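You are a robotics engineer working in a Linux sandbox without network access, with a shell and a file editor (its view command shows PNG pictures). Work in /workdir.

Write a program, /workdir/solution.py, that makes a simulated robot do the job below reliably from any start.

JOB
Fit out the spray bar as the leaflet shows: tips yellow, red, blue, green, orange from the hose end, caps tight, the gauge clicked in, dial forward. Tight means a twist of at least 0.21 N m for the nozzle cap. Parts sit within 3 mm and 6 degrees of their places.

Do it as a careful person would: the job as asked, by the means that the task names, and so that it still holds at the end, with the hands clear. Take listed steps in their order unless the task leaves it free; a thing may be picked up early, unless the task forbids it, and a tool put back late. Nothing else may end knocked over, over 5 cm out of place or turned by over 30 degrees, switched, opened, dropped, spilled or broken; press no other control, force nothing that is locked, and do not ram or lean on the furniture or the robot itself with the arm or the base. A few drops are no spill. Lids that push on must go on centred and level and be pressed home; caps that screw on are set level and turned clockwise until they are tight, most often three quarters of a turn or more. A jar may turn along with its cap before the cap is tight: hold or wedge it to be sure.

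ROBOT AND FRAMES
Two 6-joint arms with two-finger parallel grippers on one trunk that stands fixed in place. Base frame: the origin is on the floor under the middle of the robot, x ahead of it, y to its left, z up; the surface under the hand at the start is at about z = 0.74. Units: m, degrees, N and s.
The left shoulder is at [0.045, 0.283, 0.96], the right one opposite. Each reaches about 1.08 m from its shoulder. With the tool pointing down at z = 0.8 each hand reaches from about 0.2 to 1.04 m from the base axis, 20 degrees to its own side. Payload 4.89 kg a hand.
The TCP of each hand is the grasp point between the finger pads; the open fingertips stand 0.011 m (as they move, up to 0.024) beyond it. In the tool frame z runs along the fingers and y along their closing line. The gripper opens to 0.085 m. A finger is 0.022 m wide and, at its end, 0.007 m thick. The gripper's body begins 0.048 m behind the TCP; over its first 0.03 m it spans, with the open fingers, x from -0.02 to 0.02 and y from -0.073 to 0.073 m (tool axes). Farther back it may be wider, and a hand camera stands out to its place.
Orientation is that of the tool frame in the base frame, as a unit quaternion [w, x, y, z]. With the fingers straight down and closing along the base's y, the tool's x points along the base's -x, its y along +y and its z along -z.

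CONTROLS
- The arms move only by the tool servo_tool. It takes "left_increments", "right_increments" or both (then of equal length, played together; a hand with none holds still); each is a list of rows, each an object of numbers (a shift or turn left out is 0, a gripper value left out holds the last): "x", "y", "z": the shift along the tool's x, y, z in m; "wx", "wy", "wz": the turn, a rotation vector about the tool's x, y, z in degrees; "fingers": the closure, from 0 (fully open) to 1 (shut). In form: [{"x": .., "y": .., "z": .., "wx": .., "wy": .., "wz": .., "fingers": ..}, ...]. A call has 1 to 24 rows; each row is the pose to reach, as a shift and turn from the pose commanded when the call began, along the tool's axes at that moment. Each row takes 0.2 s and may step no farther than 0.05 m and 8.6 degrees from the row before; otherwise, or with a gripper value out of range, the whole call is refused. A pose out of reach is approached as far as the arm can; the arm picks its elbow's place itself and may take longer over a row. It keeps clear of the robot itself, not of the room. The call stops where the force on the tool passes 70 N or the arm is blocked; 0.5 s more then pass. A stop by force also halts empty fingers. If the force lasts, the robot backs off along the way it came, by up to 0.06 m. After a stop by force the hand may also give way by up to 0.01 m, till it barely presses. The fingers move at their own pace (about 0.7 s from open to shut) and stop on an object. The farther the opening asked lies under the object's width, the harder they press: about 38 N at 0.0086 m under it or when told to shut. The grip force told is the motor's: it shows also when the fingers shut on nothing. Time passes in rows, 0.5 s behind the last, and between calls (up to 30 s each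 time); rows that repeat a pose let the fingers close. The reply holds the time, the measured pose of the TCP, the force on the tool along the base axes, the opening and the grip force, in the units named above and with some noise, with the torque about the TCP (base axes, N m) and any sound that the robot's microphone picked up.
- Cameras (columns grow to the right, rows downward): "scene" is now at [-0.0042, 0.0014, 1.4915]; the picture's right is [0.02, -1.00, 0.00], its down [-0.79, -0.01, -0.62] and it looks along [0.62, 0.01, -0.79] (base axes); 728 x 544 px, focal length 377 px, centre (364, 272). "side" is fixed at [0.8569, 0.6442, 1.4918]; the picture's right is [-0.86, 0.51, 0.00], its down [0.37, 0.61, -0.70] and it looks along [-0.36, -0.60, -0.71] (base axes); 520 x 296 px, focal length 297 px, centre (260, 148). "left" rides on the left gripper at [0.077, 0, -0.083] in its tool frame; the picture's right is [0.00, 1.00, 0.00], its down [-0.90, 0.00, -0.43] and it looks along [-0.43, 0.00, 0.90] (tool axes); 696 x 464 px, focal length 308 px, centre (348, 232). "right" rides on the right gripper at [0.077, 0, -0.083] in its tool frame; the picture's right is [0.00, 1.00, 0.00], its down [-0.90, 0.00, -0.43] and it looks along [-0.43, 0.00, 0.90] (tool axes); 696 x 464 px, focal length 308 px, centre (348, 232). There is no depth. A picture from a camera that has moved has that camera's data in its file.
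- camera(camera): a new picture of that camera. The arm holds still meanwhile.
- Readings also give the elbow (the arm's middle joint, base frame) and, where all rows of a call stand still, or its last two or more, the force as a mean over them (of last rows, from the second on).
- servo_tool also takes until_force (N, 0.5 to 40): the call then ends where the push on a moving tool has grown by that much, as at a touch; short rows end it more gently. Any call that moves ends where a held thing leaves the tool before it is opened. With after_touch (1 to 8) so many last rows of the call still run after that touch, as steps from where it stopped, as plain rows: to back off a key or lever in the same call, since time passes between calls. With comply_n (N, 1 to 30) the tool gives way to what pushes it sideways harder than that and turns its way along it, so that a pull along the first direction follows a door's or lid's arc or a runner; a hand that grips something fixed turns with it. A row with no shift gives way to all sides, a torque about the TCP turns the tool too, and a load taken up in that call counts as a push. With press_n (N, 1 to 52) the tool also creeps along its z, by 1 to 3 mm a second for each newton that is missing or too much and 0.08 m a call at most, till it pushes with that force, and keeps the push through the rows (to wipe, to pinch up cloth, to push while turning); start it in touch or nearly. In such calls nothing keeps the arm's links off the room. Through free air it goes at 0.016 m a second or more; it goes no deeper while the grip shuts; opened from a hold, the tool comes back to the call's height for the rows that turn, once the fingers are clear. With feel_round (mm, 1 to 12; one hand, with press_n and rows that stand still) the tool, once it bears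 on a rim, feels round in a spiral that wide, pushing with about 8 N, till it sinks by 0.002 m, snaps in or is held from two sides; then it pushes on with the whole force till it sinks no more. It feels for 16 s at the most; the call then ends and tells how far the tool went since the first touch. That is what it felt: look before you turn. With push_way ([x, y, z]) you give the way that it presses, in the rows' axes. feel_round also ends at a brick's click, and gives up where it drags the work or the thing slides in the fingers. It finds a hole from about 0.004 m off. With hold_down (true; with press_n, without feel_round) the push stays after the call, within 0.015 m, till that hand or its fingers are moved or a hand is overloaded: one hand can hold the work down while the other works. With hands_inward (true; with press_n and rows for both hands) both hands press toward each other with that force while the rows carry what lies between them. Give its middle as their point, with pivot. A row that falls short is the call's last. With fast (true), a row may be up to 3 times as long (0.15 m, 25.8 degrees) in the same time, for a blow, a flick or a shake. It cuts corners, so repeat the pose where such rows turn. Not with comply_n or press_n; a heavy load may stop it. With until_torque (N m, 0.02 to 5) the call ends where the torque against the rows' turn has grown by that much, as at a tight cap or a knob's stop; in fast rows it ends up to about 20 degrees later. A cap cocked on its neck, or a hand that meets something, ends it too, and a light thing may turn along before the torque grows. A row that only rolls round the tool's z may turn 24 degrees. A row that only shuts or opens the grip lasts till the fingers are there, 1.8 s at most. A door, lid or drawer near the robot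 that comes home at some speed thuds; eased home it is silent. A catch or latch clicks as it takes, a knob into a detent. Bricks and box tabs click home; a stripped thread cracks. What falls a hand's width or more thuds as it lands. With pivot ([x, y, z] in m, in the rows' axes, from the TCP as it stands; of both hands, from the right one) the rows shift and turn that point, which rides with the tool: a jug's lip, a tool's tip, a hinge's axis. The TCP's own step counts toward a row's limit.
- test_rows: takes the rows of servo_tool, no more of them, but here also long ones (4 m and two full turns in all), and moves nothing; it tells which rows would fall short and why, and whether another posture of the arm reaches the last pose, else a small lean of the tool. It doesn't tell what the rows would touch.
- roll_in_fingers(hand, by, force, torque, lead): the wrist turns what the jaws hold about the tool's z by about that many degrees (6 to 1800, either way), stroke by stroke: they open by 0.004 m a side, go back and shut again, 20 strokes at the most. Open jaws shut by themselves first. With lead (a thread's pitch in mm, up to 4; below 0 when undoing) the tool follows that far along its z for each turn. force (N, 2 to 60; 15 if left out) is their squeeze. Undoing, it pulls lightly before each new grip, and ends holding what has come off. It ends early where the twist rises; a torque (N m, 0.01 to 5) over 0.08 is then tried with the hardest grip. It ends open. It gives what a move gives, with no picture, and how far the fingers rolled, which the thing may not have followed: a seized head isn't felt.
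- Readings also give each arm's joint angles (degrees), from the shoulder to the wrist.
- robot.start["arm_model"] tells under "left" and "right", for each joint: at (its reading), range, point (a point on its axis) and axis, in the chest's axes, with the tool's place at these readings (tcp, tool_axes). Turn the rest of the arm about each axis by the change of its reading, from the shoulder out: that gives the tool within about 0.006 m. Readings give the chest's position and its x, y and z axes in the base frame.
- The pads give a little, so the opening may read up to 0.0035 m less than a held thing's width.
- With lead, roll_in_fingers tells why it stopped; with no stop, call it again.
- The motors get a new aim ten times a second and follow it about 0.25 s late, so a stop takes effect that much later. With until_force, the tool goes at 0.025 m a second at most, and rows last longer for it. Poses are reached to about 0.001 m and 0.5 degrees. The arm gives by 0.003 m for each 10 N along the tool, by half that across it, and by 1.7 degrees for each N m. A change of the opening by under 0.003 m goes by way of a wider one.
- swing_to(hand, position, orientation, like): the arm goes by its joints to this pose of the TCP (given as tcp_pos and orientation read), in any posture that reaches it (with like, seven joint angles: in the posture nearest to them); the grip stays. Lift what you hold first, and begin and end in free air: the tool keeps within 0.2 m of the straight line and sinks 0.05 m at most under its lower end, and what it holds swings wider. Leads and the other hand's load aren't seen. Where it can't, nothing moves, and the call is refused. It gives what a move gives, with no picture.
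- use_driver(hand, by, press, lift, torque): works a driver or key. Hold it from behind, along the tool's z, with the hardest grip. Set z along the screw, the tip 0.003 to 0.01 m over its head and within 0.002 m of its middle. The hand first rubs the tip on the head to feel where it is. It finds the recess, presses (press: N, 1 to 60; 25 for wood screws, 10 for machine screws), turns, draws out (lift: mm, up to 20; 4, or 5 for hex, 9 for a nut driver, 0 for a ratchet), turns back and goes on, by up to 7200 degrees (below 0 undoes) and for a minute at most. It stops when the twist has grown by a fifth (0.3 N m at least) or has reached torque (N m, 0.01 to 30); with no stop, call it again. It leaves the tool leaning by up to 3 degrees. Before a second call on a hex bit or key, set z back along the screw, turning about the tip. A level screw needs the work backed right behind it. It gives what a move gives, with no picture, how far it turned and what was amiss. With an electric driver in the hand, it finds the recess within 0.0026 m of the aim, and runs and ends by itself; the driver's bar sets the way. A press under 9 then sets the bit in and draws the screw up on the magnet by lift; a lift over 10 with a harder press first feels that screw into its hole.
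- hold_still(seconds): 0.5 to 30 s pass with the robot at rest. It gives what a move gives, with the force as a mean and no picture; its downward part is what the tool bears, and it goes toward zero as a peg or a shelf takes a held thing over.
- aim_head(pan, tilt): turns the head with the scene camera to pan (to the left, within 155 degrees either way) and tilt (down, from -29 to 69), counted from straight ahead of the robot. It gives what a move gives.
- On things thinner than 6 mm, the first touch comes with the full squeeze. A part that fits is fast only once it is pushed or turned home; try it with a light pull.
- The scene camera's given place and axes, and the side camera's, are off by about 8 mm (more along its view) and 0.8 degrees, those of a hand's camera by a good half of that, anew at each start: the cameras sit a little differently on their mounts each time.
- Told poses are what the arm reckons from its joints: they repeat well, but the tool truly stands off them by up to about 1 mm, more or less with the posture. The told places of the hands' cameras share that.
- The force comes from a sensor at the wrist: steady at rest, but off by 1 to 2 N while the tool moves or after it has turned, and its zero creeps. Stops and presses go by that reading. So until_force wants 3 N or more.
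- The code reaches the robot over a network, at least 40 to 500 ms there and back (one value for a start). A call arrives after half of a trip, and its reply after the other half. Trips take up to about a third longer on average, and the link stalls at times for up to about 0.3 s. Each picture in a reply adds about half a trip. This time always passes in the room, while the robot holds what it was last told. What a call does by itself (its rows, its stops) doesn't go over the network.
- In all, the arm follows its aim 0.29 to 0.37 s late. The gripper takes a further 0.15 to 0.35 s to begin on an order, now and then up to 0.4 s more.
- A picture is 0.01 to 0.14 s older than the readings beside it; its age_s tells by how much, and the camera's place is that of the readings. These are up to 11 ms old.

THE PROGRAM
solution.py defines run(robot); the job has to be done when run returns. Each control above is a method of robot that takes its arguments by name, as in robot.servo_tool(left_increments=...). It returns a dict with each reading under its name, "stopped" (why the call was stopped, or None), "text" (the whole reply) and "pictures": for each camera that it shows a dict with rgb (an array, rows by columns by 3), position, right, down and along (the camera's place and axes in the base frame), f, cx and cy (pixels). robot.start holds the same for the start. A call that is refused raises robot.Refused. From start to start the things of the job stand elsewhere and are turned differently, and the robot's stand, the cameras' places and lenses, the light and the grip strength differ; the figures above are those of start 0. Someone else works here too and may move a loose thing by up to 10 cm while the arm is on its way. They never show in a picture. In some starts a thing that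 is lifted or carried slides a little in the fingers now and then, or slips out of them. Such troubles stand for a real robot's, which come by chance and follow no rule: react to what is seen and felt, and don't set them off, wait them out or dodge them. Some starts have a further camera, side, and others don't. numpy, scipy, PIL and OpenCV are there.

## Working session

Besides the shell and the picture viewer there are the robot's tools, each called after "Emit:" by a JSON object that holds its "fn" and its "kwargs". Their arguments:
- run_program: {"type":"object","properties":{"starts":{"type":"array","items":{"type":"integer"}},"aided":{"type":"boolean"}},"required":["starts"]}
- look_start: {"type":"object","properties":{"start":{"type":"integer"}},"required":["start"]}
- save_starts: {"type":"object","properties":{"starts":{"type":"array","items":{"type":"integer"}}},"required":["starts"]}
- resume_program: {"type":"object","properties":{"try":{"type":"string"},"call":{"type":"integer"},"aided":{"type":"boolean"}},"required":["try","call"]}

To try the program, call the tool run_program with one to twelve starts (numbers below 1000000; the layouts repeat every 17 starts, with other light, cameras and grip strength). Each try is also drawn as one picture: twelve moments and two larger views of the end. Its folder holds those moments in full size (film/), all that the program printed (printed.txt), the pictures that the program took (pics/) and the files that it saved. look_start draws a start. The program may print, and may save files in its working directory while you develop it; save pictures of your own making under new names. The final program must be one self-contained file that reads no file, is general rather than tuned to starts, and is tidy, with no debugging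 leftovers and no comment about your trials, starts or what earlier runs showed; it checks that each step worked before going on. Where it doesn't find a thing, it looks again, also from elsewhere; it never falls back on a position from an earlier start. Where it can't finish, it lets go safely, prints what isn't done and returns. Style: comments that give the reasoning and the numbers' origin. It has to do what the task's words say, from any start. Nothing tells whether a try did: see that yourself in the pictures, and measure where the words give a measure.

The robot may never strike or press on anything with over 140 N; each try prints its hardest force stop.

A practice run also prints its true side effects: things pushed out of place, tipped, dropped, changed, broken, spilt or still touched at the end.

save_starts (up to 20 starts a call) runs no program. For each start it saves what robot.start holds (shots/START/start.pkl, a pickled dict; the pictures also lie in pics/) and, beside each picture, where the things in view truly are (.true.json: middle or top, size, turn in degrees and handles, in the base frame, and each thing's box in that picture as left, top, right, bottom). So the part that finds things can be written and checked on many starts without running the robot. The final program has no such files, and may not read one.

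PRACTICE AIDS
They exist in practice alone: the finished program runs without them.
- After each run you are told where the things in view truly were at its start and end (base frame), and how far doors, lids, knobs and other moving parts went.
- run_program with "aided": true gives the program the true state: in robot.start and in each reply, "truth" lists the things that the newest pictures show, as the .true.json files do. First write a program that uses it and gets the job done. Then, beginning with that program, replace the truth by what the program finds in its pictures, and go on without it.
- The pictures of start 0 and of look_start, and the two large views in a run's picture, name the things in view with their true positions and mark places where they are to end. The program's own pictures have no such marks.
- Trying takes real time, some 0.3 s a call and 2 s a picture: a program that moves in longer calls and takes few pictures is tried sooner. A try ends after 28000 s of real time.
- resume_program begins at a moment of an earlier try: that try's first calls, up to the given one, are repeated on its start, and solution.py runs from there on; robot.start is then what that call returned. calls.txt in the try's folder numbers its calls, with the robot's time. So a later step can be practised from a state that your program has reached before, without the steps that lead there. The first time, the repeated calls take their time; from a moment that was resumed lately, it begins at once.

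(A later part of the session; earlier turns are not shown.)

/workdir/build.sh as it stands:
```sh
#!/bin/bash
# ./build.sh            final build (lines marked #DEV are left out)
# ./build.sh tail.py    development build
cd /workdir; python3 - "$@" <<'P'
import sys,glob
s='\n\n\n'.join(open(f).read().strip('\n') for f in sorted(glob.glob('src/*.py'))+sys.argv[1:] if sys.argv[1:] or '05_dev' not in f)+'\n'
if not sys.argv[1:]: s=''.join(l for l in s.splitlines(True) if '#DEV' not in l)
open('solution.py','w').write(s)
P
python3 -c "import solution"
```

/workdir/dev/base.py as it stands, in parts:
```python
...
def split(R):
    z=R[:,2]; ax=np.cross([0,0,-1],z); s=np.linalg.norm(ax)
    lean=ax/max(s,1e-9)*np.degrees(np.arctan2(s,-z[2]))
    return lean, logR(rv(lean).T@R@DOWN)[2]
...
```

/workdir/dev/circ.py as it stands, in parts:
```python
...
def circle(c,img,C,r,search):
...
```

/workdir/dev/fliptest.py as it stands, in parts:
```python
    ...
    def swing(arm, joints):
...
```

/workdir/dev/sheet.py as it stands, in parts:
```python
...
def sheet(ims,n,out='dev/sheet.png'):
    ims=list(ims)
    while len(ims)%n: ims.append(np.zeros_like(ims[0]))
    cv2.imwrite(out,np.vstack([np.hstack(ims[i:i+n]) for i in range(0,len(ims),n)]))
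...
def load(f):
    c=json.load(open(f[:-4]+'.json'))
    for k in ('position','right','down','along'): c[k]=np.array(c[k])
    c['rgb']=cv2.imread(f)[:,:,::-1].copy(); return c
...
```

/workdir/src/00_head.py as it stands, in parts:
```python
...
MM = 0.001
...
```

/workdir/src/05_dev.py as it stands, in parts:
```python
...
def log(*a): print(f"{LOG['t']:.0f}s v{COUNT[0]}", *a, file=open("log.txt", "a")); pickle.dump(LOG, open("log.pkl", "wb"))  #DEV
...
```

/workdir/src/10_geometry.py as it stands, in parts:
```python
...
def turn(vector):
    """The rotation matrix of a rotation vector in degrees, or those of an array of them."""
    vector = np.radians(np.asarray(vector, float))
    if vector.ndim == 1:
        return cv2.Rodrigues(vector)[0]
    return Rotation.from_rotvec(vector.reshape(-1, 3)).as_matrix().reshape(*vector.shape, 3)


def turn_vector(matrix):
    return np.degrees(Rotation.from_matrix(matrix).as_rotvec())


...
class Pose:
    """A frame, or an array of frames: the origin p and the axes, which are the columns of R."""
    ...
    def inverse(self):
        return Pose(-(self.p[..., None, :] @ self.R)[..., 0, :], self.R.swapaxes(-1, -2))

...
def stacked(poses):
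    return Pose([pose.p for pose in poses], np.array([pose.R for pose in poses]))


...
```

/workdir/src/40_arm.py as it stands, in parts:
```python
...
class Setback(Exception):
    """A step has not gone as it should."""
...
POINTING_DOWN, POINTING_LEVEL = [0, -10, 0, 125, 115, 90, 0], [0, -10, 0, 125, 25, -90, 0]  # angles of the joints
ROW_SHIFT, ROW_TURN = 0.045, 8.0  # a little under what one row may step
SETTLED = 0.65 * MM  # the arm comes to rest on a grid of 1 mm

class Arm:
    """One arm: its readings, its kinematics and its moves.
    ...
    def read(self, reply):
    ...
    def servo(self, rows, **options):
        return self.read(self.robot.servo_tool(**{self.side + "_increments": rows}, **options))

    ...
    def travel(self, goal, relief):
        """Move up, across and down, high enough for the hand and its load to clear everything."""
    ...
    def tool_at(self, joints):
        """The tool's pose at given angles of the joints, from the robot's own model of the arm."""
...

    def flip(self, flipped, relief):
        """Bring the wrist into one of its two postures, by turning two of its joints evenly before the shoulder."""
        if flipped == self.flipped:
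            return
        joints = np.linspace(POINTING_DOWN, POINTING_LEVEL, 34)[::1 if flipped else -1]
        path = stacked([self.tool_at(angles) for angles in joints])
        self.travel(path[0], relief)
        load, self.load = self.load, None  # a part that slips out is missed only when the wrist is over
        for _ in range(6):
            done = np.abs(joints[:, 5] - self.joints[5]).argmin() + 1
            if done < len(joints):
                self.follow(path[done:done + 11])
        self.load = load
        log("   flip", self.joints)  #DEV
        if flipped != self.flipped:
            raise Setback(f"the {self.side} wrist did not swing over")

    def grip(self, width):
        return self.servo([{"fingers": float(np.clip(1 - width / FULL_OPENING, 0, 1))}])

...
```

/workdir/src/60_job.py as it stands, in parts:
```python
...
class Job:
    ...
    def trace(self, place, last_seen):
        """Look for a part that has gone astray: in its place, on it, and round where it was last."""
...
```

Emit:
{"fn": "resume_program", "kwargs": {"try": "035_start5015", "call": 382}}

```text
start 5015: the program ran to its end; ended at 745 s after 300 calls; force stops 0; side effects: spray tip is still touched; picture: runs/037_start5015/film.png
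truly, at the start (base frame, m): nozzle strainer middle [0.583, 0.309, 0.754], turned 94.0 degrees; yellow nozzle tip middle [0.573, -0.071, 0.748], turned -87.0 degrees; nozzle strainer middle [0.569, 0.246, 0.754], turned 96.0 degrees; red nozzle tip middle [0.443, -0.077, 0.751], turned -127.0 degrees; nozzle strainer middle [0.512, 0.391, 0.754], turned 52.0 degrees; blue nozzle tip middle [0.781, -0.034, 0.748], turned 124.0 degrees; nozzle strainer middle [0.423, 0.08, 0.754], turned -33.0 degrees; green nozzle tip middle [0.547, -0.317, 0.751], turned -73.0 degrees; nozzle strainer middle [0.724, -0.206, 0.754], turned 116.0 degrees; orange nozzle tip middle [0.676, -0.416, 0.751], turned 54.0 degrees; nozzle cap middle [0.506, 0.006, 0.749], turned -78.0 degrees; nozzle cap middle [0.712, 0.369, 0.749], turned 126.0 degrees; nozzle cap middle [0.747, 0.063, 0.749], turned 129.0 degrees; nozzle cap middle [0.457, -0.28, 0.749], turned 80.0 degrees; nozzle cap middle [0.744, -0.055, 0.749], turned -165.0 degrees; pressure gauge middle [0.615, -0.303, 0.776], turned 101.0 degrees
truly, at the end (base frame, m): nozzle strainer middle [0.615, 0.12, 0.81], turned 69.0 degrees; yellow nozzle tip middle [0.616, 0.185, 0.831], turned 135.0 degrees; nozzle strainer middle [0.615, 0.056, 0.81], turned 88.0 degrees; red nozzle tip middle [0.615, 0.12, 0.831], turned -106.0 degrees; nozzle strainer middle [0.615, 0.185, 0.81], turned 34.0 degrees; blue nozzle tip middle [0.372, -0.059, 1.044], turned -142.0 degrees; green nozzle tip middle [0.547, -0.317, 0.751], turned -73.0 degrees; nozzle strainer middle [0.615, -0.074, 0.81], turned 119.0 degrees; orange nozzle tip middle [0.676, -0.416, 0.751], turned 54.0 degrees; nozzle cap middle [0.506, 0.006, 0.749], turned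 -78.0 degrees; nozzle cap middle [0.712, 0.369, 0.749], turned 126.0 degrees; nozzle cap middle [0.747, 0.063, 0.749], turned 129.0 degrees; nozzle cap middle [0.457, -0.28, 0.749], turned 80.0 degrees; nozzle cap middle [0.744, -0.055, 0.749], turned -165.0 degrees; pressure gauge middle [0.615, -0.303, 0.776], turned 101.0 degrees; tip holder middle [0.501, -0.138, 0.75], turned -94.0 degrees
[-0.1, -10.0, 0.0, 125.1, 85.1, 29.9, -0.1] [ 0.3  0.4 -0.1] [ 0.0183  0.0117 -0.073 ]
every row is in reach
0.3 now 9 ["right hand would fall short: row 6 (row 6: the arm can't take that pose from this posture; short by 0.009 m and 3.0 degrees; another posture of the arm reaches the last pose)"]
0.3 quarter 5 ["right hand would fall short: row 6 (row 6: the arm can't take that pose from this posture; short by 0.007 m and 2.0 degrees; another posture of the arm reaches the last pose)"]
0.3 on 9 ["right hand would fall short: row 7 (row 7: the arm can't take that pose from this posture; short by 0.016 m and 5.0 degrees; another posture of the arm reaches the last pose)"]
0.3 pure 6 ["right hand would fall short: row 6, 7 (row 6: the arm can't take that pose from this posture; short by 0.017 m and 4.0 degrees; another posture of the arm reaches the last pose)"]
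0.3 pure8 2 ["right hand would fall short: row 5, 6, 7, 8 (row 5: the arm can't take that pose from this posture; short by 0.021 m and 5.0 degrees; another posture of the arm reaches the last pose)"]
0.3 pure8q 2 ["right hand would fall short: row 5 (row 5: the arm can't take that pose from this posture; short by 0.03 m and 7.0 degrees; another posture of the arm reaches the last pose)"]
1.0 now 18 ["right hand would fall short: row 6, 7, 8, 9, 10, 11 (row 6: the arm can't take that pose from this posture; short by 0.015 m and 5.0 degrees; another posture of the arm reaches the last pose)"]
1.0 quarter 18 ["right hand would fall short: row 6, 7, 8, 9, 10, 11 (row 6: the arm can't take that pose from this posture; short by 0.008 m and 3.0 degrees; another posture of the arm reaches the last pose)"]
1.0 on 18 ["right hand would fall short: row 6, 7, 8, 9, 10, 11 (row 6: the arm can't take that pose from this posture; short by 0.006 m and 2.0 degrees; another posture of the arm reaches the last pose)"]
1.0 pure 23 ["right hand would fall short: row 6, 7, 8, 9, 10, 11 (row 6: the arm can't take that pose from this posture; short by 0.017 m and 4.0 degrees; another posture of the arm reaches the last pose)"]
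1.0 pure8 21 ["right hand would fall short: row 5, 6, 7, 8 (row 5: the arm can't take that pose from this posture; short by 0.02 m and 5.0 degrees; another posture of the arm reaches the last pose)"]
1.0 pure8q 22 ["right hand would fall short: row 5, 6, 7, 8 (row 5: the arm can't take that pose from this posture; short by 0.03 m and 7.0 degrees; another posture of the arm reaches the last pose)"]
```

```bash
cd /workdir && cat runs/037_start5015/printed.txt | cut -c1-330
```

```text
[-0.1, -10.0, 0.0, 125.1, 85.1, 29.9, -0.1] [ 0.3  0.4 -0.1] [ 0.0183  0.0117 -0.073 ]
every row is in reach
0.3 now 9 ["right hand would fall short: row 6 (row 6: the arm can't take that pose from this posture; short by 0.009 m and 3.0 degrees; another posture of the arm reaches the last pose)"]
0.3 quarter 5 ["right hand would fall short: row 6 (row 6: the arm can't take that pose from this posture; short by 0.007 m and 2.0 degrees; another posture of the arm reaches the last pose)"]
0.3 on 9 ["right hand would fall short: row 7 (row 7: the arm can't take that pose from this posture; short by 0.016 m and 5.0 degrees; another posture of the arm reaches the last pose)"]
0.3 pure 6 ["right hand would fall short: row 6, 7 (row 6: the arm can't take that pose from this posture; short by 0.017 m and 4.0 degrees; another posture of the arm reaches the last pose)"]
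0.3 pure8 2 ["right hand would fall short: row 5, 6, 7, 8 (row 5: the arm can't take that pose from this posture; short by 0.021 m and 5.0 degrees; another posture of the arm reaches the last pose)"]
0.3 pure8q 2 ["right hand would fall short: row 5 (row 5: the arm can't take that pose from this posture; short by 0.03 m and 7.0 degrees; another posture of the arm reaches the last pose)"]
1.0 now 18 ["right hand would fall short: row 6, 7, 8, 9, 10, 11 (row 6: the arm can't take that pose from this posture; short by 0.015 m and 5.0 degrees; another posture of the arm reaches the last pose)"]
1.0 quarter 18 ["right hand would fall short: row 6, 7, 8, 9, 10, 11 (row 6: the arm can't take that pose from this posture; short by 0.008 m and 3.0 degrees; another posture of the arm reaches the last pose)"]
1.0 on 18 ["right hand would fall short: row 6, 7, 8, 9, 10, 11 (row 6: the arm can't take that pose from this posture; short by 0.006 m and 2.0 degrees; another posture of the arm reaches the last pose)"]
1.0 pure 23 ["right hand would fall short: row 6, 7, 8, 9, 10, 11 (row 6: the arm can't take that pose from this posture; short by 0.017 m and 4.0 degrees; another posture of the arm reaches the last pose)"]
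1.0 pure8 21 ["right hand would fall short: row 5, 6, 7, 8 (row 5: the arm can't take that pose from this posture; short by 0.02 m and 5.0 degrees; another posture of the arm reaches the last pose)"]
1.0 pure8q 22 ["right hand would fall short: row 5, 6, 7, 8 (row 5: the arm can't take that pose from this posture; short by 0.03 m and 7.0 degrees; another posture of the arm reaches the last pose)"]
```

```bash
cd /workdir && python3 - <<'E'
p='src/40_arm.py'; s=open(p).read()
a=s.index('    def flip(self, flipped, relief):'); b=s.index('    def grip(self, width):')
s=s[:a]+'''    def swing(self, goal):
        """Turn the joints evenly to some angles; returns whether they got there.

        The arm may stall at the wrist's dead point, so each stretch is reckoned afresh from the joints' readings.
        """
        for _ in range(12):
            rows = int(np.linalg.norm(np.subtract(goal, self.joints)) / ROW_SWING) + 1
            path = [self.tool_at(angles) for angles in np.linspace(self.joints, goal, rows + 1)[1:14]]
            if self.follow(stacked(path))["stopped"]:
                break
            if np.abs(np.subtract(goal, self.joints)).max() < 2:
                return True
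        return False

    def flip(self, flipped, relief):
        """Bring the wrist into one of its two postures, in the free air before the shoulder."""
        if flipped == self.flipped:
            return
        start, goal = (POINTING_DOWN, POINTING_LEVEL)[::1 if flipped else -1]
        self.travel(self.tool_at(start), relief)
        load, self.load = self.load, None  # a part that slips out is missed only when the wrist is over
        try:
            if not self.swing(goal):
                self.swing(start)
                raise Setback(f"the {self.side} wrist did not swing over")
        finally:
            self.load = load
        log("   flip", self.joints)  #DEV

'''+s[b:]
old="ROW_SHIFT, ROW_TURN = 0.045, 8.0  # a little under what one row may step\n"
assert old in s
s=s.replace(old, old+"ROW_SWING = 5.5  # a step of the joints that keeps within that even where the turns of two of them add up\n")
open(p,'w').write(s)
E
cat > dev/t_j.py <<'E'
def run(robot):
    arm = Arm(robot, "right")
    rng = np.random.default_rng(1); size = [0]; trace = []
    def follow(poses, **options):
        e = Pose(rng.normal(size=3) * size[0] * MM, turn(rng.normal(size=3) * size[0]))
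        steps = (arm.pose @ e).inverse() @ poses
        r = arm.servo([dict(zip(("x", "y", "z", "wx", "wy", "wz"), row)) for row in np.c_[steps.p, turn_vector(steps.R)].tolist()], **options)
        trace.append(("!" if "short by" in r["text"] else "") + "/".join(str(round(j)) for j in arm.joints[4:]))
        return r
    arm.follow = follow
    print("from stall", arm.joints, arm.swing(POINTING_LEVEL), trace)
    for size[0], n in ((0, 2), (0.3, 8), (0.7, 8)):
        for _ in range(n):
            for goal in (POINTING_DOWN, POINTING_LEVEL):
                trace.clear()
                try: ok = arm.swing(goal)
                except robot.Refused as e: ok = e
                print(size[0], ok, arm.width, " ".join(trace))
E
./build.sh dev/t_j.py
```

```text
(no output)
```

Emit:
{"fn": "resume_program", "kwargs": {"try": "035_start5015", "call": 383}}

```text
start 5015: the program ran to its end; ended at 1077 s after 132 calls; force stops 0; side effects: spray tip is still touched; picture: runs/038_start5015/film.png
truly, at the start (base frame, m): nozzle strainer middle [0.583, 0.309, 0.754], turned 94.0 degrees; yellow nozzle tip middle [0.573, -0.071, 0.748], turned -87.0 degrees; nozzle strainer middle [0.569, 0.246, 0.754], turned 96.0 degrees; red nozzle tip middle [0.443, -0.077, 0.751], turned -127.0 degrees; nozzle strainer middle [0.512, 0.391, 0.754], turned 52.0 degrees; blue nozzle tip middle [0.781, -0.034, 0.748], turned 124.0 degrees; nozzle strainer middle [0.423, 0.08, 0.754], turned -33.0 degrees; green nozzle tip middle [0.547, -0.317, 0.751], turned -73.0 degrees; nozzle strainer middle [0.724, -0.206, 0.754], turned 116.0 degrees; orange nozzle tip middle [0.676, -0.416, 0.751], turned 54.0 degrees; nozzle cap middle [0.506, 0.006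, 0.749], turned -78.0 degrees; nozzle cap middle [0.712, 0.369, 0.749], turned 126.0 degrees; nozzle cap middle [0.747, 0.063, 0.749], turned 129.0 degrees; nozzle cap middle [0.457, -0.28, 0.749], turned 80.0 degrees; nozzle cap middle [0.744, -0.055, 0.749], turned -165.0 degrees; pressure gauge middle [0.615, -0.303, 0.776], turned 101.0 degrees
truly, at the end (base frame, m): yellow nozzle tip middle [0.616, 0.185, 0.831], turned 135.0 degrees; red nozzle tip middle [0.615, 0.12, 0.831], turned -106.0 degrees; blue nozzle tip middle [0.604, -0.284, 1.096], turned 78.0 degrees; green nozzle tip middle [0.547, -0.317, 0.751], turned -73.0 degrees; orange nozzle tip middle [0.676, -0.416, 0.751], turned 54.0 degrees; nozzle cap middle [0.506, 0.006, 0.749], turned -78.0 degrees; nozzle cap middle [0.712, 0.369, 0.749], turned 126.0 degrees; nozzle cap middle [0.747, 0.063, 0.749], turned 129.0 degrees; nozzle cap middle [0.457, -0.28, 0.749], turned 80.0 degrees; nozzle cap middle [0.744, -0.055, 0.749], turned -165.0 degrees; pressure gauge middle [0.615, -0.303, 0.776], turned 101.0 degrees; gauge holder middle [0.594, -0.249, 0.754], turned -60.0 degrees; tip holder middle [0.501, -0.138, 0.75], turned -94.0 degrees
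from stall [-0.1, -10.6, 0.0, 126.6, 76.5, -0.1, 6.0] True ['42/-62/2', '25/-90/0']
0 True 0.0115 56/-27/-1 87/36/-1 115/90/0
0 True 0.0115 83/27/0 52/-36/0 25/-90/0
0 True 0.0115 56/-27/0 87/36/-1 115/90/0
0 True 0.0115 83/27/0 52/-37/0 25/-90/0
0.3 True 0.0115 56/-26/0 88/37/0 115/89/-1
0.3 True 0.0115 84/26/0 52/-37/0 26/-91/1
0.3 True 0.0115 56/-27/0 88/36/0 115/90/0
0.3 True 0.0115 82/26/-1 51/-37/-1 25/-90/0
0.3 True 0.0115 57/-26/0 !54/-1/-13 92/56/-5 115/90/0
0.3 True 0.0115 83/26/-1 53/-37/0 24/-89/0
0.3 True 0.0115 55/-27/-2 88/36/-1 114/90/1
0.3 True 0.0115 82/27/0 52/-36/0 24/-90/0
0.3 True 0.0115 57/-27/1 87/37/0 115/90/0
0.3 True 0.0115 84/27/1 52/-36/1 24/-90/0
0.3 True 0.0115 56/-28/-1 87/33/0 115/90/0
0.3 True 0.0115 82/27/-1 50/-37/-1 25/-90/0
0.3 True 0.0115 55/-27/-1 88/36/-1 115/90/0
0.3 True 0.0115 84/27/1 52/-36/0 26/-90/0
0.3 True 0.0115 57/-27/0 88/37/0 115/91/0
0.3 True 0.0115 83/27/0 !81/1/10 45/-58/3 25/-91/0
0.7 True 0.0115 55/-29/0 !80/-2/9 !83/-1/11 106/65/4 115/89/0
0.7 True 0.0115 85/27/1 52/-37/0 23/-91/0
0.7 True 0.0115 56/-26/0 !38/-1/-27 !36/-1/-30 !34/0/-31 !34/0/-32 80/50/-14 114/91/1
0.7 True 0.0115 83/27/0 !112/2/33 66/-47/16 24/-89/0
0.7 True 0.0115 55/-28/-2 !51/-1/-18 !50/-1/-18 !50/0/-19 91/56/-8 114/90/0
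0.7 True 0.0115 80/26/-4 !56/1/-14 35/-65/-3 24/-92/0
0.7 True 0.0115 52/-28/-2 85/32/0 114/90/0
0.7 True 0.0115 83/26/0 50/-37/0 24/-90/0
0.7 True 0.0115 56/-28/1 !48/-1/-19 !46/-1/-22 !44/0/-24 86/53/-10 116/88/0
0.7 True 0.0115 86/26/2 54/-37/1 26/-88/1 26/-89/0
0.7 True 0.0115 60/-26/4 !131/-2/48 !134/-1/49 122/58/17 115/89/-2
0.7 True 0.0115 91/26/4 !60/2/-12 34/-64/-3 25/-90/1
0.7 True 0.0115 52/-29/-2 86/33/0 115/89/0
0.7 True 0.0115 82/26/-2 !88/1/13 48/-55/4 26/-90/1
0.7 True 0.0115 58/-27/0 !83/-2/11 108/64/4 114/89/0
0.7 True 0.0115 90/26/7 56/-35/4 26/-92/1
```

```bash
cd /workdir && cat runs/038_start5015/printed.txt | cut -c1-200
```

```text
from stall [-0.1, -10.6, 0.0, 126.6, 76.5, -0.1, 6.0] True ['42/-62/2', '25/-90/0']
0 True 0.0115 56/-27/-1 87/36/-1 115/90/0
0 True 0.0115 83/27/0 52/-36/0 25/-90/0
0 True 0.0115 56/-27/0 87/36/-1 115/90/0
0 True 0.0115 83/27/0 52/-37/0 25/-90/0
0.3 True 0.0115 56/-26/0 88/37/0 115/89/-1
0.3 True 0.0115 84/26/0 52/-37/0 26/-91/1
0.3 True 0.0115 56/-27/0 88/36/0 115/90/0
0.3 True 0.0115 82/26/-1 51/-37/-1 25/-90/0
0.3 True 0.0115 57/-26/0 !54/-1/-13 92/56/-5 115/90/0
0.3 True 0.0115 83/26/-1 53/-37/0 24/-89/0
0.3 True 0.0115 55/-27/-2 88/36/-1 114/90/1
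0.3 True 0.0115 82/27/0 52/-36/0 24/-90/0
0.3 True 0.0115 57/-27/1 87/37/0 115/90/0
0.3 True 0.0115 84/27/1 52/-36/1 24/-90/0
0.3 True 0.0115 56/-28/-1 87/33/0 115/90/0
0.3 True 0.0115 82/27/-1 50/-37/-1 25/-90/0
0.3 True 0.0115 55/-27/-1 88/36/-1 115/90/0
0.3 True 0.0115 84/27/1 52/-36/0 26/-90/0
0.3 True 0.0115 57/-27/0 88/37/0 115/91/0
0.3 True 0.0115 83/27/0 !81/1/10 45/-58/3 25/-91/0
0.7 True 0.0115 55/-29/0 !80/-2/9 !83/-1/11 106/65/4 115/89/0
0.7 True 0.0115 85/27/1 52/-37/0 23/-91/0
0.7 True 0.0115 56/-26/0 !38/-1/-27 !36/-1/-30 !34/0/-31 !34/0/-32 80/50/-14 114/91/1
0.7 True 0.0115 83/27/0 !112/2/33 66/-47/16 24/-89/0
0.7 True 0.0115 55/-28/-2 !51/-1/-18 !50/-1/-18 !50/0/-19 91/56/-8 114/90/0
0.7 True 0.0115 80/26/-4 !56/1/-14 35/-65/-3 24/-92/0
0.7 True 0.0115 52/-28/-2 85/32/0 114/90/0
0.7 True 0.0115 83/26/0 50/-37/0 24/-90/0
0.7 True 0.0115 56/-28/1 !48/-1/-19 !46/-1/-22 !44/0/-24 86/53/-10 116/88/0
0.7 True 0.0115 86/26/2 54/-37/1 26/-88/1 26/-89/0
0.7 True 0.0115 60/-26/4 !131/-2/48 !134/-1/49 122/58/17 115/89/-2
0.7 True 0.0115 91/26/4 !60/2/-12 34/-64/-3 25/-90/1
0.7 True 0.0115 52/-29/-2 86/33/0 115/89/0
0.7 True 0.0115 82/26/-2 !88/1/13 48/-55/4 26/-90/1
0.7 True 0.0115 58/-27/0 !83/-2/11 108/64/4 114/89/0
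0.7 True 0.0115 90/26/7 56/-35/4 26/-92/1
```

```bash
cd /workdir && ./build.sh && awk 'length>120' solution.py | wc -l && grep -c DEV solution.py; python3 - <<'E'
import glob, json, numpy as np, cv2
out=[]
for f in sorted(glob.glob('runs/034_start5012/pics/*.json'))[::-1]:
    if 'true' in f: continue
    c=json.load(open(f))
    try: q=(np.array([0.665,0.135,0.835])-c['position'])@np.column_stack([c[k] for k in ('right','down','along')])
    except KeyError: print(c.keys()); break
    if q[2]<0.05 or q[2]>0.3: continue
    u,v=c['cx']+c['f']*q[0]/q[2],c['cy']+c['f']*q[1]/q[2]
    if 40<u<650 and 30<v<280:
        im=cv2.imread(f[:-5]+'.png'); cv2.circle(im,(int(u),int(v)),50,(255,0,255),1); cv2.putText(im,f.split('/')[-1],(5,20),0,.6,(255,255,255),2); out.append(im)
    if len(out)==2: break
cv2.imwrite('dev/sheet.png',np.hstack(out))
E
```

```text
0
0
```

View /workdir/dev/sheet.png

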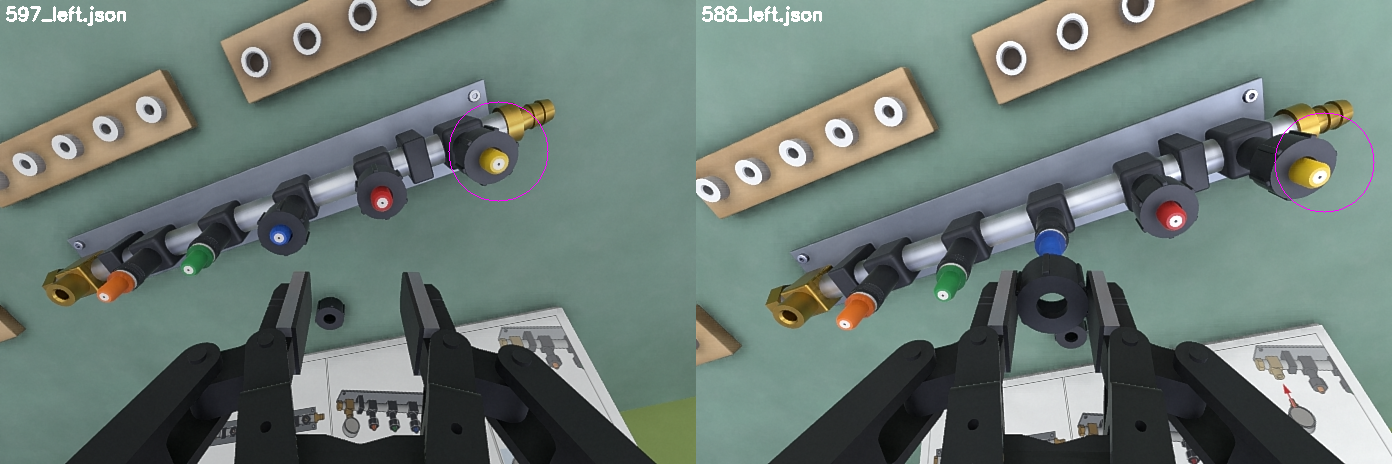

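Emit:
{"fn": "run_program", "kwargs": {"starts": [5015,6000,6001,6002,6003,6004]}}

```text
start 5015: the program ran to its end; ended at 1819 s after 801 calls; force stops 0; side effects: none; picture: runs/039_start5015/film.png
truly, at the start (base frame, m): nozzle strainer middle [0.583, 0.309, 0.754], turned 94.0 degrees; yellow nozzle tip middle [0.573, -0.071, 0.748], turned -87.0 degrees; nozzle strainer middle [0.569, 0.246, 0.754], turned 96.0 degrees; red nozzle tip middle [0.443, -0.077, 0.751], turned -127.0 degrees; nozzle strainer middle [0.512, 0.391, 0.754], turned 52.0 degrees; blue nozzle tip middle [0.781, -0.034, 0.748], turned 124.0 degrees; nozzle strainer middle [0.423, 0.08, 0.754], turned -33.0 degrees; green nozzle tip middle [0.547, -0.317, 0.751], turned -73.0 degrees; nozzle strainer middle [0.724, -0.206, 0.754], turned 116.0 degrees; orange nozzle tip middle [0.676, -0.416, 0.751], turned 54.0 degrees; nozzle cap middle [0.506, 0.006, 0.749], turned -78.0 degrees; nozzle cap middle [0.712, 0.369, 0.749], turned 126.0 degrees; nozzle cap middle [0.747, 0.063, 0.749], turned 129.0 degrees; nozzle cap middle [0.457, -0.28, 0.749], turned 80.0 degrees; nozzle cap middle [0.744, -0.055, 0.749], turned -165.0 degrees; pressure gauge middle [0.615, -0.303, 0.776], turned 101.0 degrees
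truly, at the end (base frame, m): yellow nozzle tip middle [0.616, 0.185, 0.831], turned 136.0 degrees; red nozzle tip middle [0.614, 0.12, 0.831], turned -99.0 degrees; blue nozzle tip middle [0.615, 0.055, 0.831], turned 69.0 degrees; nozzle strainer middle [0.616, -0.01, 0.81], turned -25.0 degrees; green nozzle tip middle [0.616, -0.01, 0.831], turned -44.0 degrees; nozzle strainer middle [0.615, -0.074, 0.81], turned 127.0 degrees; orange nozzle tip middle [0.615, -0.074, 0.831], turned 90.0 degrees; nozzle cap middle [0.615, 0.055, 0.822], turned -53.0 degrees; nozzle cap middle [0.615, 0.185, 0.822], turned 97.0 degrees; nozzle cap middle [0.615, 0.12, 0.822], turned 101.0 degrees; nozzle cap middle [0.615, -0.075, 0.822], turned 75.0 degrees; nozzle cap middle [0.615, -0.01, 0.822], turned -165.0 degrees; pressure gauge middle [0.615, -0.15, 0.828], turned -90.0 degrees
Setback with the strainer in neck 4: the strainer is no longer where it was seen
Setback with the strainer in neck 4: the strainer is no longer where it was seen
Setback with the cap on neck 1: the cap has slipped out of the fingers
The spray bar is fitted out.

start 6000: the program ran to its end; ended at 1565 s after 689 calls; force stops 0; side effects: none; picture: runs/039_start6000/film.png
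truly, at the start (base frame, m): nozzle strainer middle [0.77, 0.035, 0.754], turned -169.0 degrees; yellow nozzle tip middle [0.583, -0.255, 0.751], turned 11.0 degrees; nozzle strainer middle [0.686, 0.035, 0.759], turned -155.0 degrees; red nozzle tip middle [0.672, 0.295, 0.751], turned -81.0 degrees; nozzle strainer middle [0.846, 0.324, 0.754], turned -156.0 degrees; blue nozzle tip middle [0.726, -0.423, 0.751], turned 49.0 degrees; nozzle strainer middle [0.68, 0.378, 0.754], turned 24.0 degrees; green nozzle tip middle [0.637, -0.343, 0.751], turned 179.0 degrees; nozzle strainer middle [0.631, 0.024, 0.754], turned 165.0 degrees; orange nozzle tip middle [0.82, -0.074, 0.751], turned 40.0 degrees; nozzle cap middle [0.526, 0.105, 0.749], turned -151.0 degrees; nozzle cap middle [0.518, 0.198, 0.749], turned 127.0 degrees; nozzle cap middle [0.779, 0.276, 0.749], turned 47.0 degrees; nozzle cap middle [0.811, -0.181, 0.749], turned 129.0 degrees; nozzle cap middle [0.807, -0.415, 0.749], turned -73.0 degrees; pressure gauge middle [0.764, -0.265, 0.776], turned 17.0 degrees
truly, at the end (base frame, m): nozzle strainer middle [0.715, 0.055, 0.81], turned -163.0 degrees; yellow nozzle tip middle [0.715, 0.185, 0.831], turned 39.0 degrees; nozzle strainer middle [0.715, -0.01, 0.81], turned -144.0 degrees; red nozzle tip middle [0.714, 0.12, 0.831], turned -94.0 degrees; blue nozzle tip middle [0.715, 0.055, 0.831], turned 94.0 degrees; nozzle strainer middle [0.714, 0.185, 0.81], turned 4.0 degrees; green nozzle tip middle [0.715, -0.01, 0.831], turned -158.0 degrees; nozzle strainer middle [0.715, -0.075, 0.81], turned 154.0 degrees; orange nozzle tip middle [0.715, -0.075, 0.831], turned 49.0 degrees; nozzle cap middle [0.715, 0.055, 0.822], turned -163.0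 degrees; nozzle cap middle [0.715, 0.12, 0.822], turned 101.0 degrees; nozzle cap middle [0.715, 0.185, 0.822], turned 30.0 degrees; nozzle cap middle [0.715, -0.01, 0.822], turned 130.0 degrees; nozzle cap middle [0.715, -0.075, 0.822], turned -61.0 degrees; pressure gauge middle [0.715, -0.15, 0.828], turned -90.0 degrees
The spray bar is fitted out.

start 6001: the program ran to its end; ended at 1778 s after 777 calls; force stops 0; side effects: none; picture: runs/039_start6001/film.png
truly, at the start (base frame, m): nozzle strainer middle [0.583, 0.309, 0.754], turned 94.0 degrees; yellow nozzle tip middle [0.573, -0.071, 0.748], turned -87.0 degrees; nozzle strainer middle [0.569, 0.246, 0.754], turned 96.0 degrees; red nozzle tip middle [0.443, -0.077, 0.751], turned -127.0 degrees; nozzle strainer middle [0.512, 0.391, 0.754], turned 52.0 degrees; blue nozzle tip middle [0.781, -0.034, 0.748], turned 124.0 degrees; nozzle strainer middle [0.423, 0.08, 0.754], turned -33.0 degrees; green nozzle tip middle [0.547, -0.317, 0.751], turned -73.0 degrees; nozzle strainer middle [0.724, -0.206, 0.754], turned 116.0 degrees; orange nozzle tip middle [0.676, -0.416, 0.751], turned 54.0 degrees; nozzle cap middle [0.506, 0.006, 0.749], turned -78.0 degrees; nozzle cap middle [0.712, 0.369, 0.749], turned 126.0 degrees; nozzle cap middle [0.747, 0.063, 0.749], turned 129.0 degrees; nozzle cap middle [0.457, -0.28, 0.749], turned 80.0 degrees; nozzle cap middle [0.744, -0.055, 0.749], turned -165.0 degrees; pressure gauge middle [0.615, -0.303, 0.776], turned 101.0 degrees
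truly, at the end (base frame, m): nozzle strainer middle [0.615, 0.12, 0.81], turned -29.0 degrees; yellow nozzle tip middle [0.615, 0.185, 0.831], turned 135.0 degrees; nozzle strainer middle [0.615, 0.055, 0.81], turned 85.0 degrees; red nozzle tip middle [0.615, 0.12, 0.831], turned -103.0 degrees; nozzle strainer middle [0.615, 0.185, 0.81], turned 27.0 degrees; blue nozzle tip middle [0.615, 0.055, 0.831], turned 70.0 degrees; nozzle strainer middle [0.615, -0.01, 0.81], turned -39.0 degrees; green nozzle tip middle [0.615, -0.01, 0.831], turned -36.0 degrees; nozzle strainer middle [0.615, -0.075, 0.81], turned 126.0 degrees; orange nozzle tip middle [0.615, -0.074, 0.831], turned 88.0 degrees; nozzle cap middle [0.615, 0.055, 0.822], turned -52.0 degrees; nozzle cap middle [0.615, 0.185, 0.822], turned 96.0 degrees; nozzle cap middle [0.615, 0.12, 0.822], turned 109.0 degrees; nozzle cap middle [0.615, -0.075, 0.822], turned 78.0 degrees; nozzle cap middle [0.615, -0.01, 0.822], turned -167.0 degrees; pressure gauge middle [0.615, -0.15, 0.828], turned -90.0 degrees
Setback with the strainer in neck 2: the strainer is no longer where it was seen
Setback with the strainer in neck 2: the strainer is no longer where it was seen
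The spray bar is fitted out.

start 6002: the program ran to its end; ended at 1462 s after 707 calls; force stops 0; side effects: none; picture: runs/039_start6002/film.png
truly, at the start (base frame, m): nozzle strainer middle [0.425, -0.071, 0.754], turned 100.0 degrees; yellow nozzle tip middle [0.669, -0.12, 0.751], turned -18.0 degrees; nozzle strainer middle [0.638, 0.249, 0.754], turned -171.0 degrees; red nozzle tip middle [0.54, -0.259, 0.751], turned -131.0 degrees; nozzle strainer middle [0.533, 0.389, 0.754], turned 68.0 degrees; blue nozzle tip middle [0.733, -0.33, 0.751], turned -131.0 degrees; nozzle strainer middle [0.72, 0.312, 0.754], turned 84.0 degrees; green nozzle tip middle [0.477, -0.202, 0.751], turned -109.0 degrees; nozzle strainer middle [0.484, 0.342, 0.754], turned 151.0 degrees; orange nozzle tip middle [0.572, 0.108, 0.751], turned 10.0 degrees; nozzle cap middle [0.625, 0.356, 0.749], turned 3.0 degrees; nozzle cap middle [0.699, 0.194, 0.749], turned 123.0 degrees; nozzle cap middle [0.408, 0.2, 0.749], turned 72.0 degrees; nozzle cap middle [0.686, 0.013, 0.749], turned -115.0 degrees; nozzle cap middle [0.687, -0.245, 0.749], turned 139.0 degrees; pressure gauge middle [0.615, -0.354, 0.776], turned 113.0 degrees
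truly, at the end (base frame, m): nozzle strainer middle [0.615, -0.075, 0.81], turned 91.0 degrees; yellow nozzle tip middle [0.614, 0.185, 0.831], turned -17.0 degrees; nozzle strainer middle [0.615, -0.01, 0.81], turned 134.0 degrees; red nozzle tip middle [0.615, 0.12, 0.831], turned -106.0 degrees; nozzle strainer middle [0.614, 0.185, 0.81], turned 34.0 degrees; blue nozzle tip middle [0.615, 0.055, 0.831], turned -99.0 degrees; nozzle strainer middle [0.615, 0.055, 0.81], turned 51.0 degrees; green nozzle tip middle [0.615, -0.01, 0.831], turned -92.0 degrees; nozzle strainer middle [0.615, 0.12, 0.81], turned 120.0 degrees; orange nozzle tip middle [0.615, -0.075, 0.831], turned -11.0 degrees; nozzle cap middle [0.615, 0.185, 0.822], turned -28.0 degrees; nozzle cap middle [0.615, 0.055, 0.822], turned 129.0 degrees; nozzle cap middle [0.615, 0.12, 0.822], turned 58.0 degrees; nozzle cap middle [0.615, -0.01, 0.822], turned -1.0 degrees; nozzle cap middle [0.615, -0.075, 0.822], turned 133.0 degrees; pressure gauge middle [0.615, -0.15, 0.828], turned -90.0 degrees
Setback with the gauge in the coupler: the gauge has slid in the fingers
The spray bar is fitted out.

start 6003: the program ran to its end; ended at 1614 s after 692 calls; force stops 0; side effects: none; picture: runs/039_start6003/film.png
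truly, at the start (base frame, m): nozzle strainer middle [0.546, 0.032, 0.754], turned 126.0 degrees; yellow nozzle tip middle [0.751, -0.135, 0.751], turned 36.0 degrees; nozzle strainer middle [0.671, 0.1, 0.754], turned -127.0 degrees; red nozzle tip middle [0.561, -0.125, 0.751], turned 84.0 degrees; nozzle strainer middle [0.682, 0.395, 0.754], turned -67.0 degrees; blue nozzle tip middle [0.835, -0.101, 0.751], turned 162.0 degrees; nozzle strainer middle [0.801, 0.266, 0.754], turned -31.0 degrees; green nozzle tip middle [0.854, -0.16, 0.751], turned 106.0 degrees; nozzle strainer middle [0.814, -0.027, 0.754], turned 114.0 degrees; orange nozzle tip middle [0.608, -0.244, 0.751], turned 147.0 degrees; nozzle cap middle [0.765, 0.374, 0.749], turned -123.0 degrees; nozzle cap middle [0.819, 0.209, 0.749], turned 33.0 degrees; nozzle cap middle [0.723, 0.441, 0.749], turned -98.0 degrees; nozzle cap middle [0.772, 0.144, 0.749], turned 97.0 degrees; nozzle cap middle [0.829, 0.104, 0.749], turned -77.0 degrees; pressure gauge middle [0.763, 0.037, 0.754], turned -177.0 degrees
truly, at the end (base frame, m): nozzle strainer middle [0.715, 0.09, 0.81], turned 128.0 degrees; yellow nozzle tip middle [0.715, 0.285, 0.831], turned 70.0 degrees; nozzle strainer middle [0.714, 0.155, 0.81], turned -129.0 degrees; red nozzle tip middle [0.715, 0.22, 0.831], turned 108.0 degrees; nozzle strainer middle [0.715, 0.285, 0.81], turned -77.0 degrees; blue nozzle tip middle [0.714, 0.155, 0.831], turned -177.0 degrees; nozzle strainer middle [0.716, 0.22, 0.81], turned -46.0 degrees; green nozzle tip middle [0.715, 0.09, 0.831], turned 128.0 degrees; nozzle strainer middle [0.715, 0.025, 0.81], turned 125.0 degrees; orange nozzle tip middle [0.715, 0.025, 0.831], turned 163.0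 degrees; nozzle cap middle [0.715, 0.22, 0.822], turned -155.0 degrees; nozzle cap middle [0.715, 0.155, 0.822], turned -28.0 degrees; nozzle cap middle [0.715, 0.285, 0.822], turned -135.0 degrees; nozzle cap middle [0.715, 0.09, 0.822], turned 75.0 degrees; nozzle cap middle [0.715, 0.025, 0.822], turned -94.0 degrees; pressure gauge middle [0.715, -0.05, 0.828], turned -91.0 degrees
The spray bar is fitted out.

start 6004: the program ran to its end; ended at 1876 s after 770 calls; force stops 0; side effects: none; picture: runs/039_start6004/film.png
truly, at the start (base frame, m): nozzle strainer middle [0.672, 0.189, 0.754], turned 81.0 degrees; yellow nozzle tip middle [0.673, -0.076, 0.751], turned -32.0 degrees; nozzle strainer middle [0.833, 0.112, 0.754], turned 5.0 degrees; red nozzle tip middle [0.558, 0.077, 0.751], turned 121.0 degrees; nozzle strainer middle [0.758, 0.485, 0.754], turned -134.0 degrees; blue nozzle tip middle [0.555, -0.015, 0.751], turned 18.0 degrees; nozzle strainer middle [0.785, -0.139, 0.754], turned -84.0 degrees; green nozzle tip middle [0.684, 0.05, 0.756], turned 125.0 degrees; nozzle strainer middle [0.79, 0.002, 0.747], turned 79.0 degrees; orange nozzle tip middle [0.566, -0.175, 0.751], turned 124.0 degrees; nozzle cap middle [0.513, 0.123, 0.749], turned -93.0 degrees; nozzle cap middle [0.458, 0.204, 0.749], turned -100.0 degrees; nozzle cap middle [0.734, 0.366, 0.749], turned 97.0 degrees; nozzle cap middle [0.513, -0.226, 0.749], turned 2.0 degrees; nozzle cap middle [0.911, -0.212, 0.749], turned 106.0 degrees; pressure gauge middle [0.794, -0.316, 0.776], turned -19.0 degrees
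truly, at the end (base frame, m): yellow nozzle tip middle [0.714, 0.235, 0.831], turned -36.0 degrees; nozzle strainer middle [0.715, 0.105, 0.81], turned -6.0 degrees; red nozzle tip middle [0.715, 0.17, 0.831], turned 130.0 degrees; nozzle strainer middle [0.715, 0.235, 0.81], turned -161.0 degrees; blue nozzle tip middle [0.715, 0.105, 0.831], turned 25.0 degrees; nozzle strainer middle [0.715, -0.025, 0.81], turned -20.0 degrees; green nozzle tip middle [0.715, 0.04, 0.831], turned 89.0 degrees; nozzle strainer middle [0.715, 0.04, 0.81], turned 26.0 degrees; orange nozzle tip middle [0.715, -0.025, 0.831], turned 128.0 degrees; nozzle cap middle [0.715, 0.105, 0.822], turned -106.0 degrees; nozzle cap middle [0.715, 0.17, 0.822], turned -113.0 degrees; nozzle cap middle [0.715, 0.235, 0.822], turned 69.0 degrees; nozzle cap middle [0.715, -0.025, 0.822], turned 2.0 degrees; nozzle cap middle [0.715, 0.04, 0.822], turned 118.0 degrees; pressure gauge middle [0.715, -0.1, 0.828], turned -90.0 degrees
Setback with the strainer in neck 5: the strainer is no longer where it was seen
Setback with the strainer in neck 5: the strainer is no longer where it was seen
Setback with the strainer in neck 5: the strainer has slid in the fingers
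The spray bar is fitted out.
```

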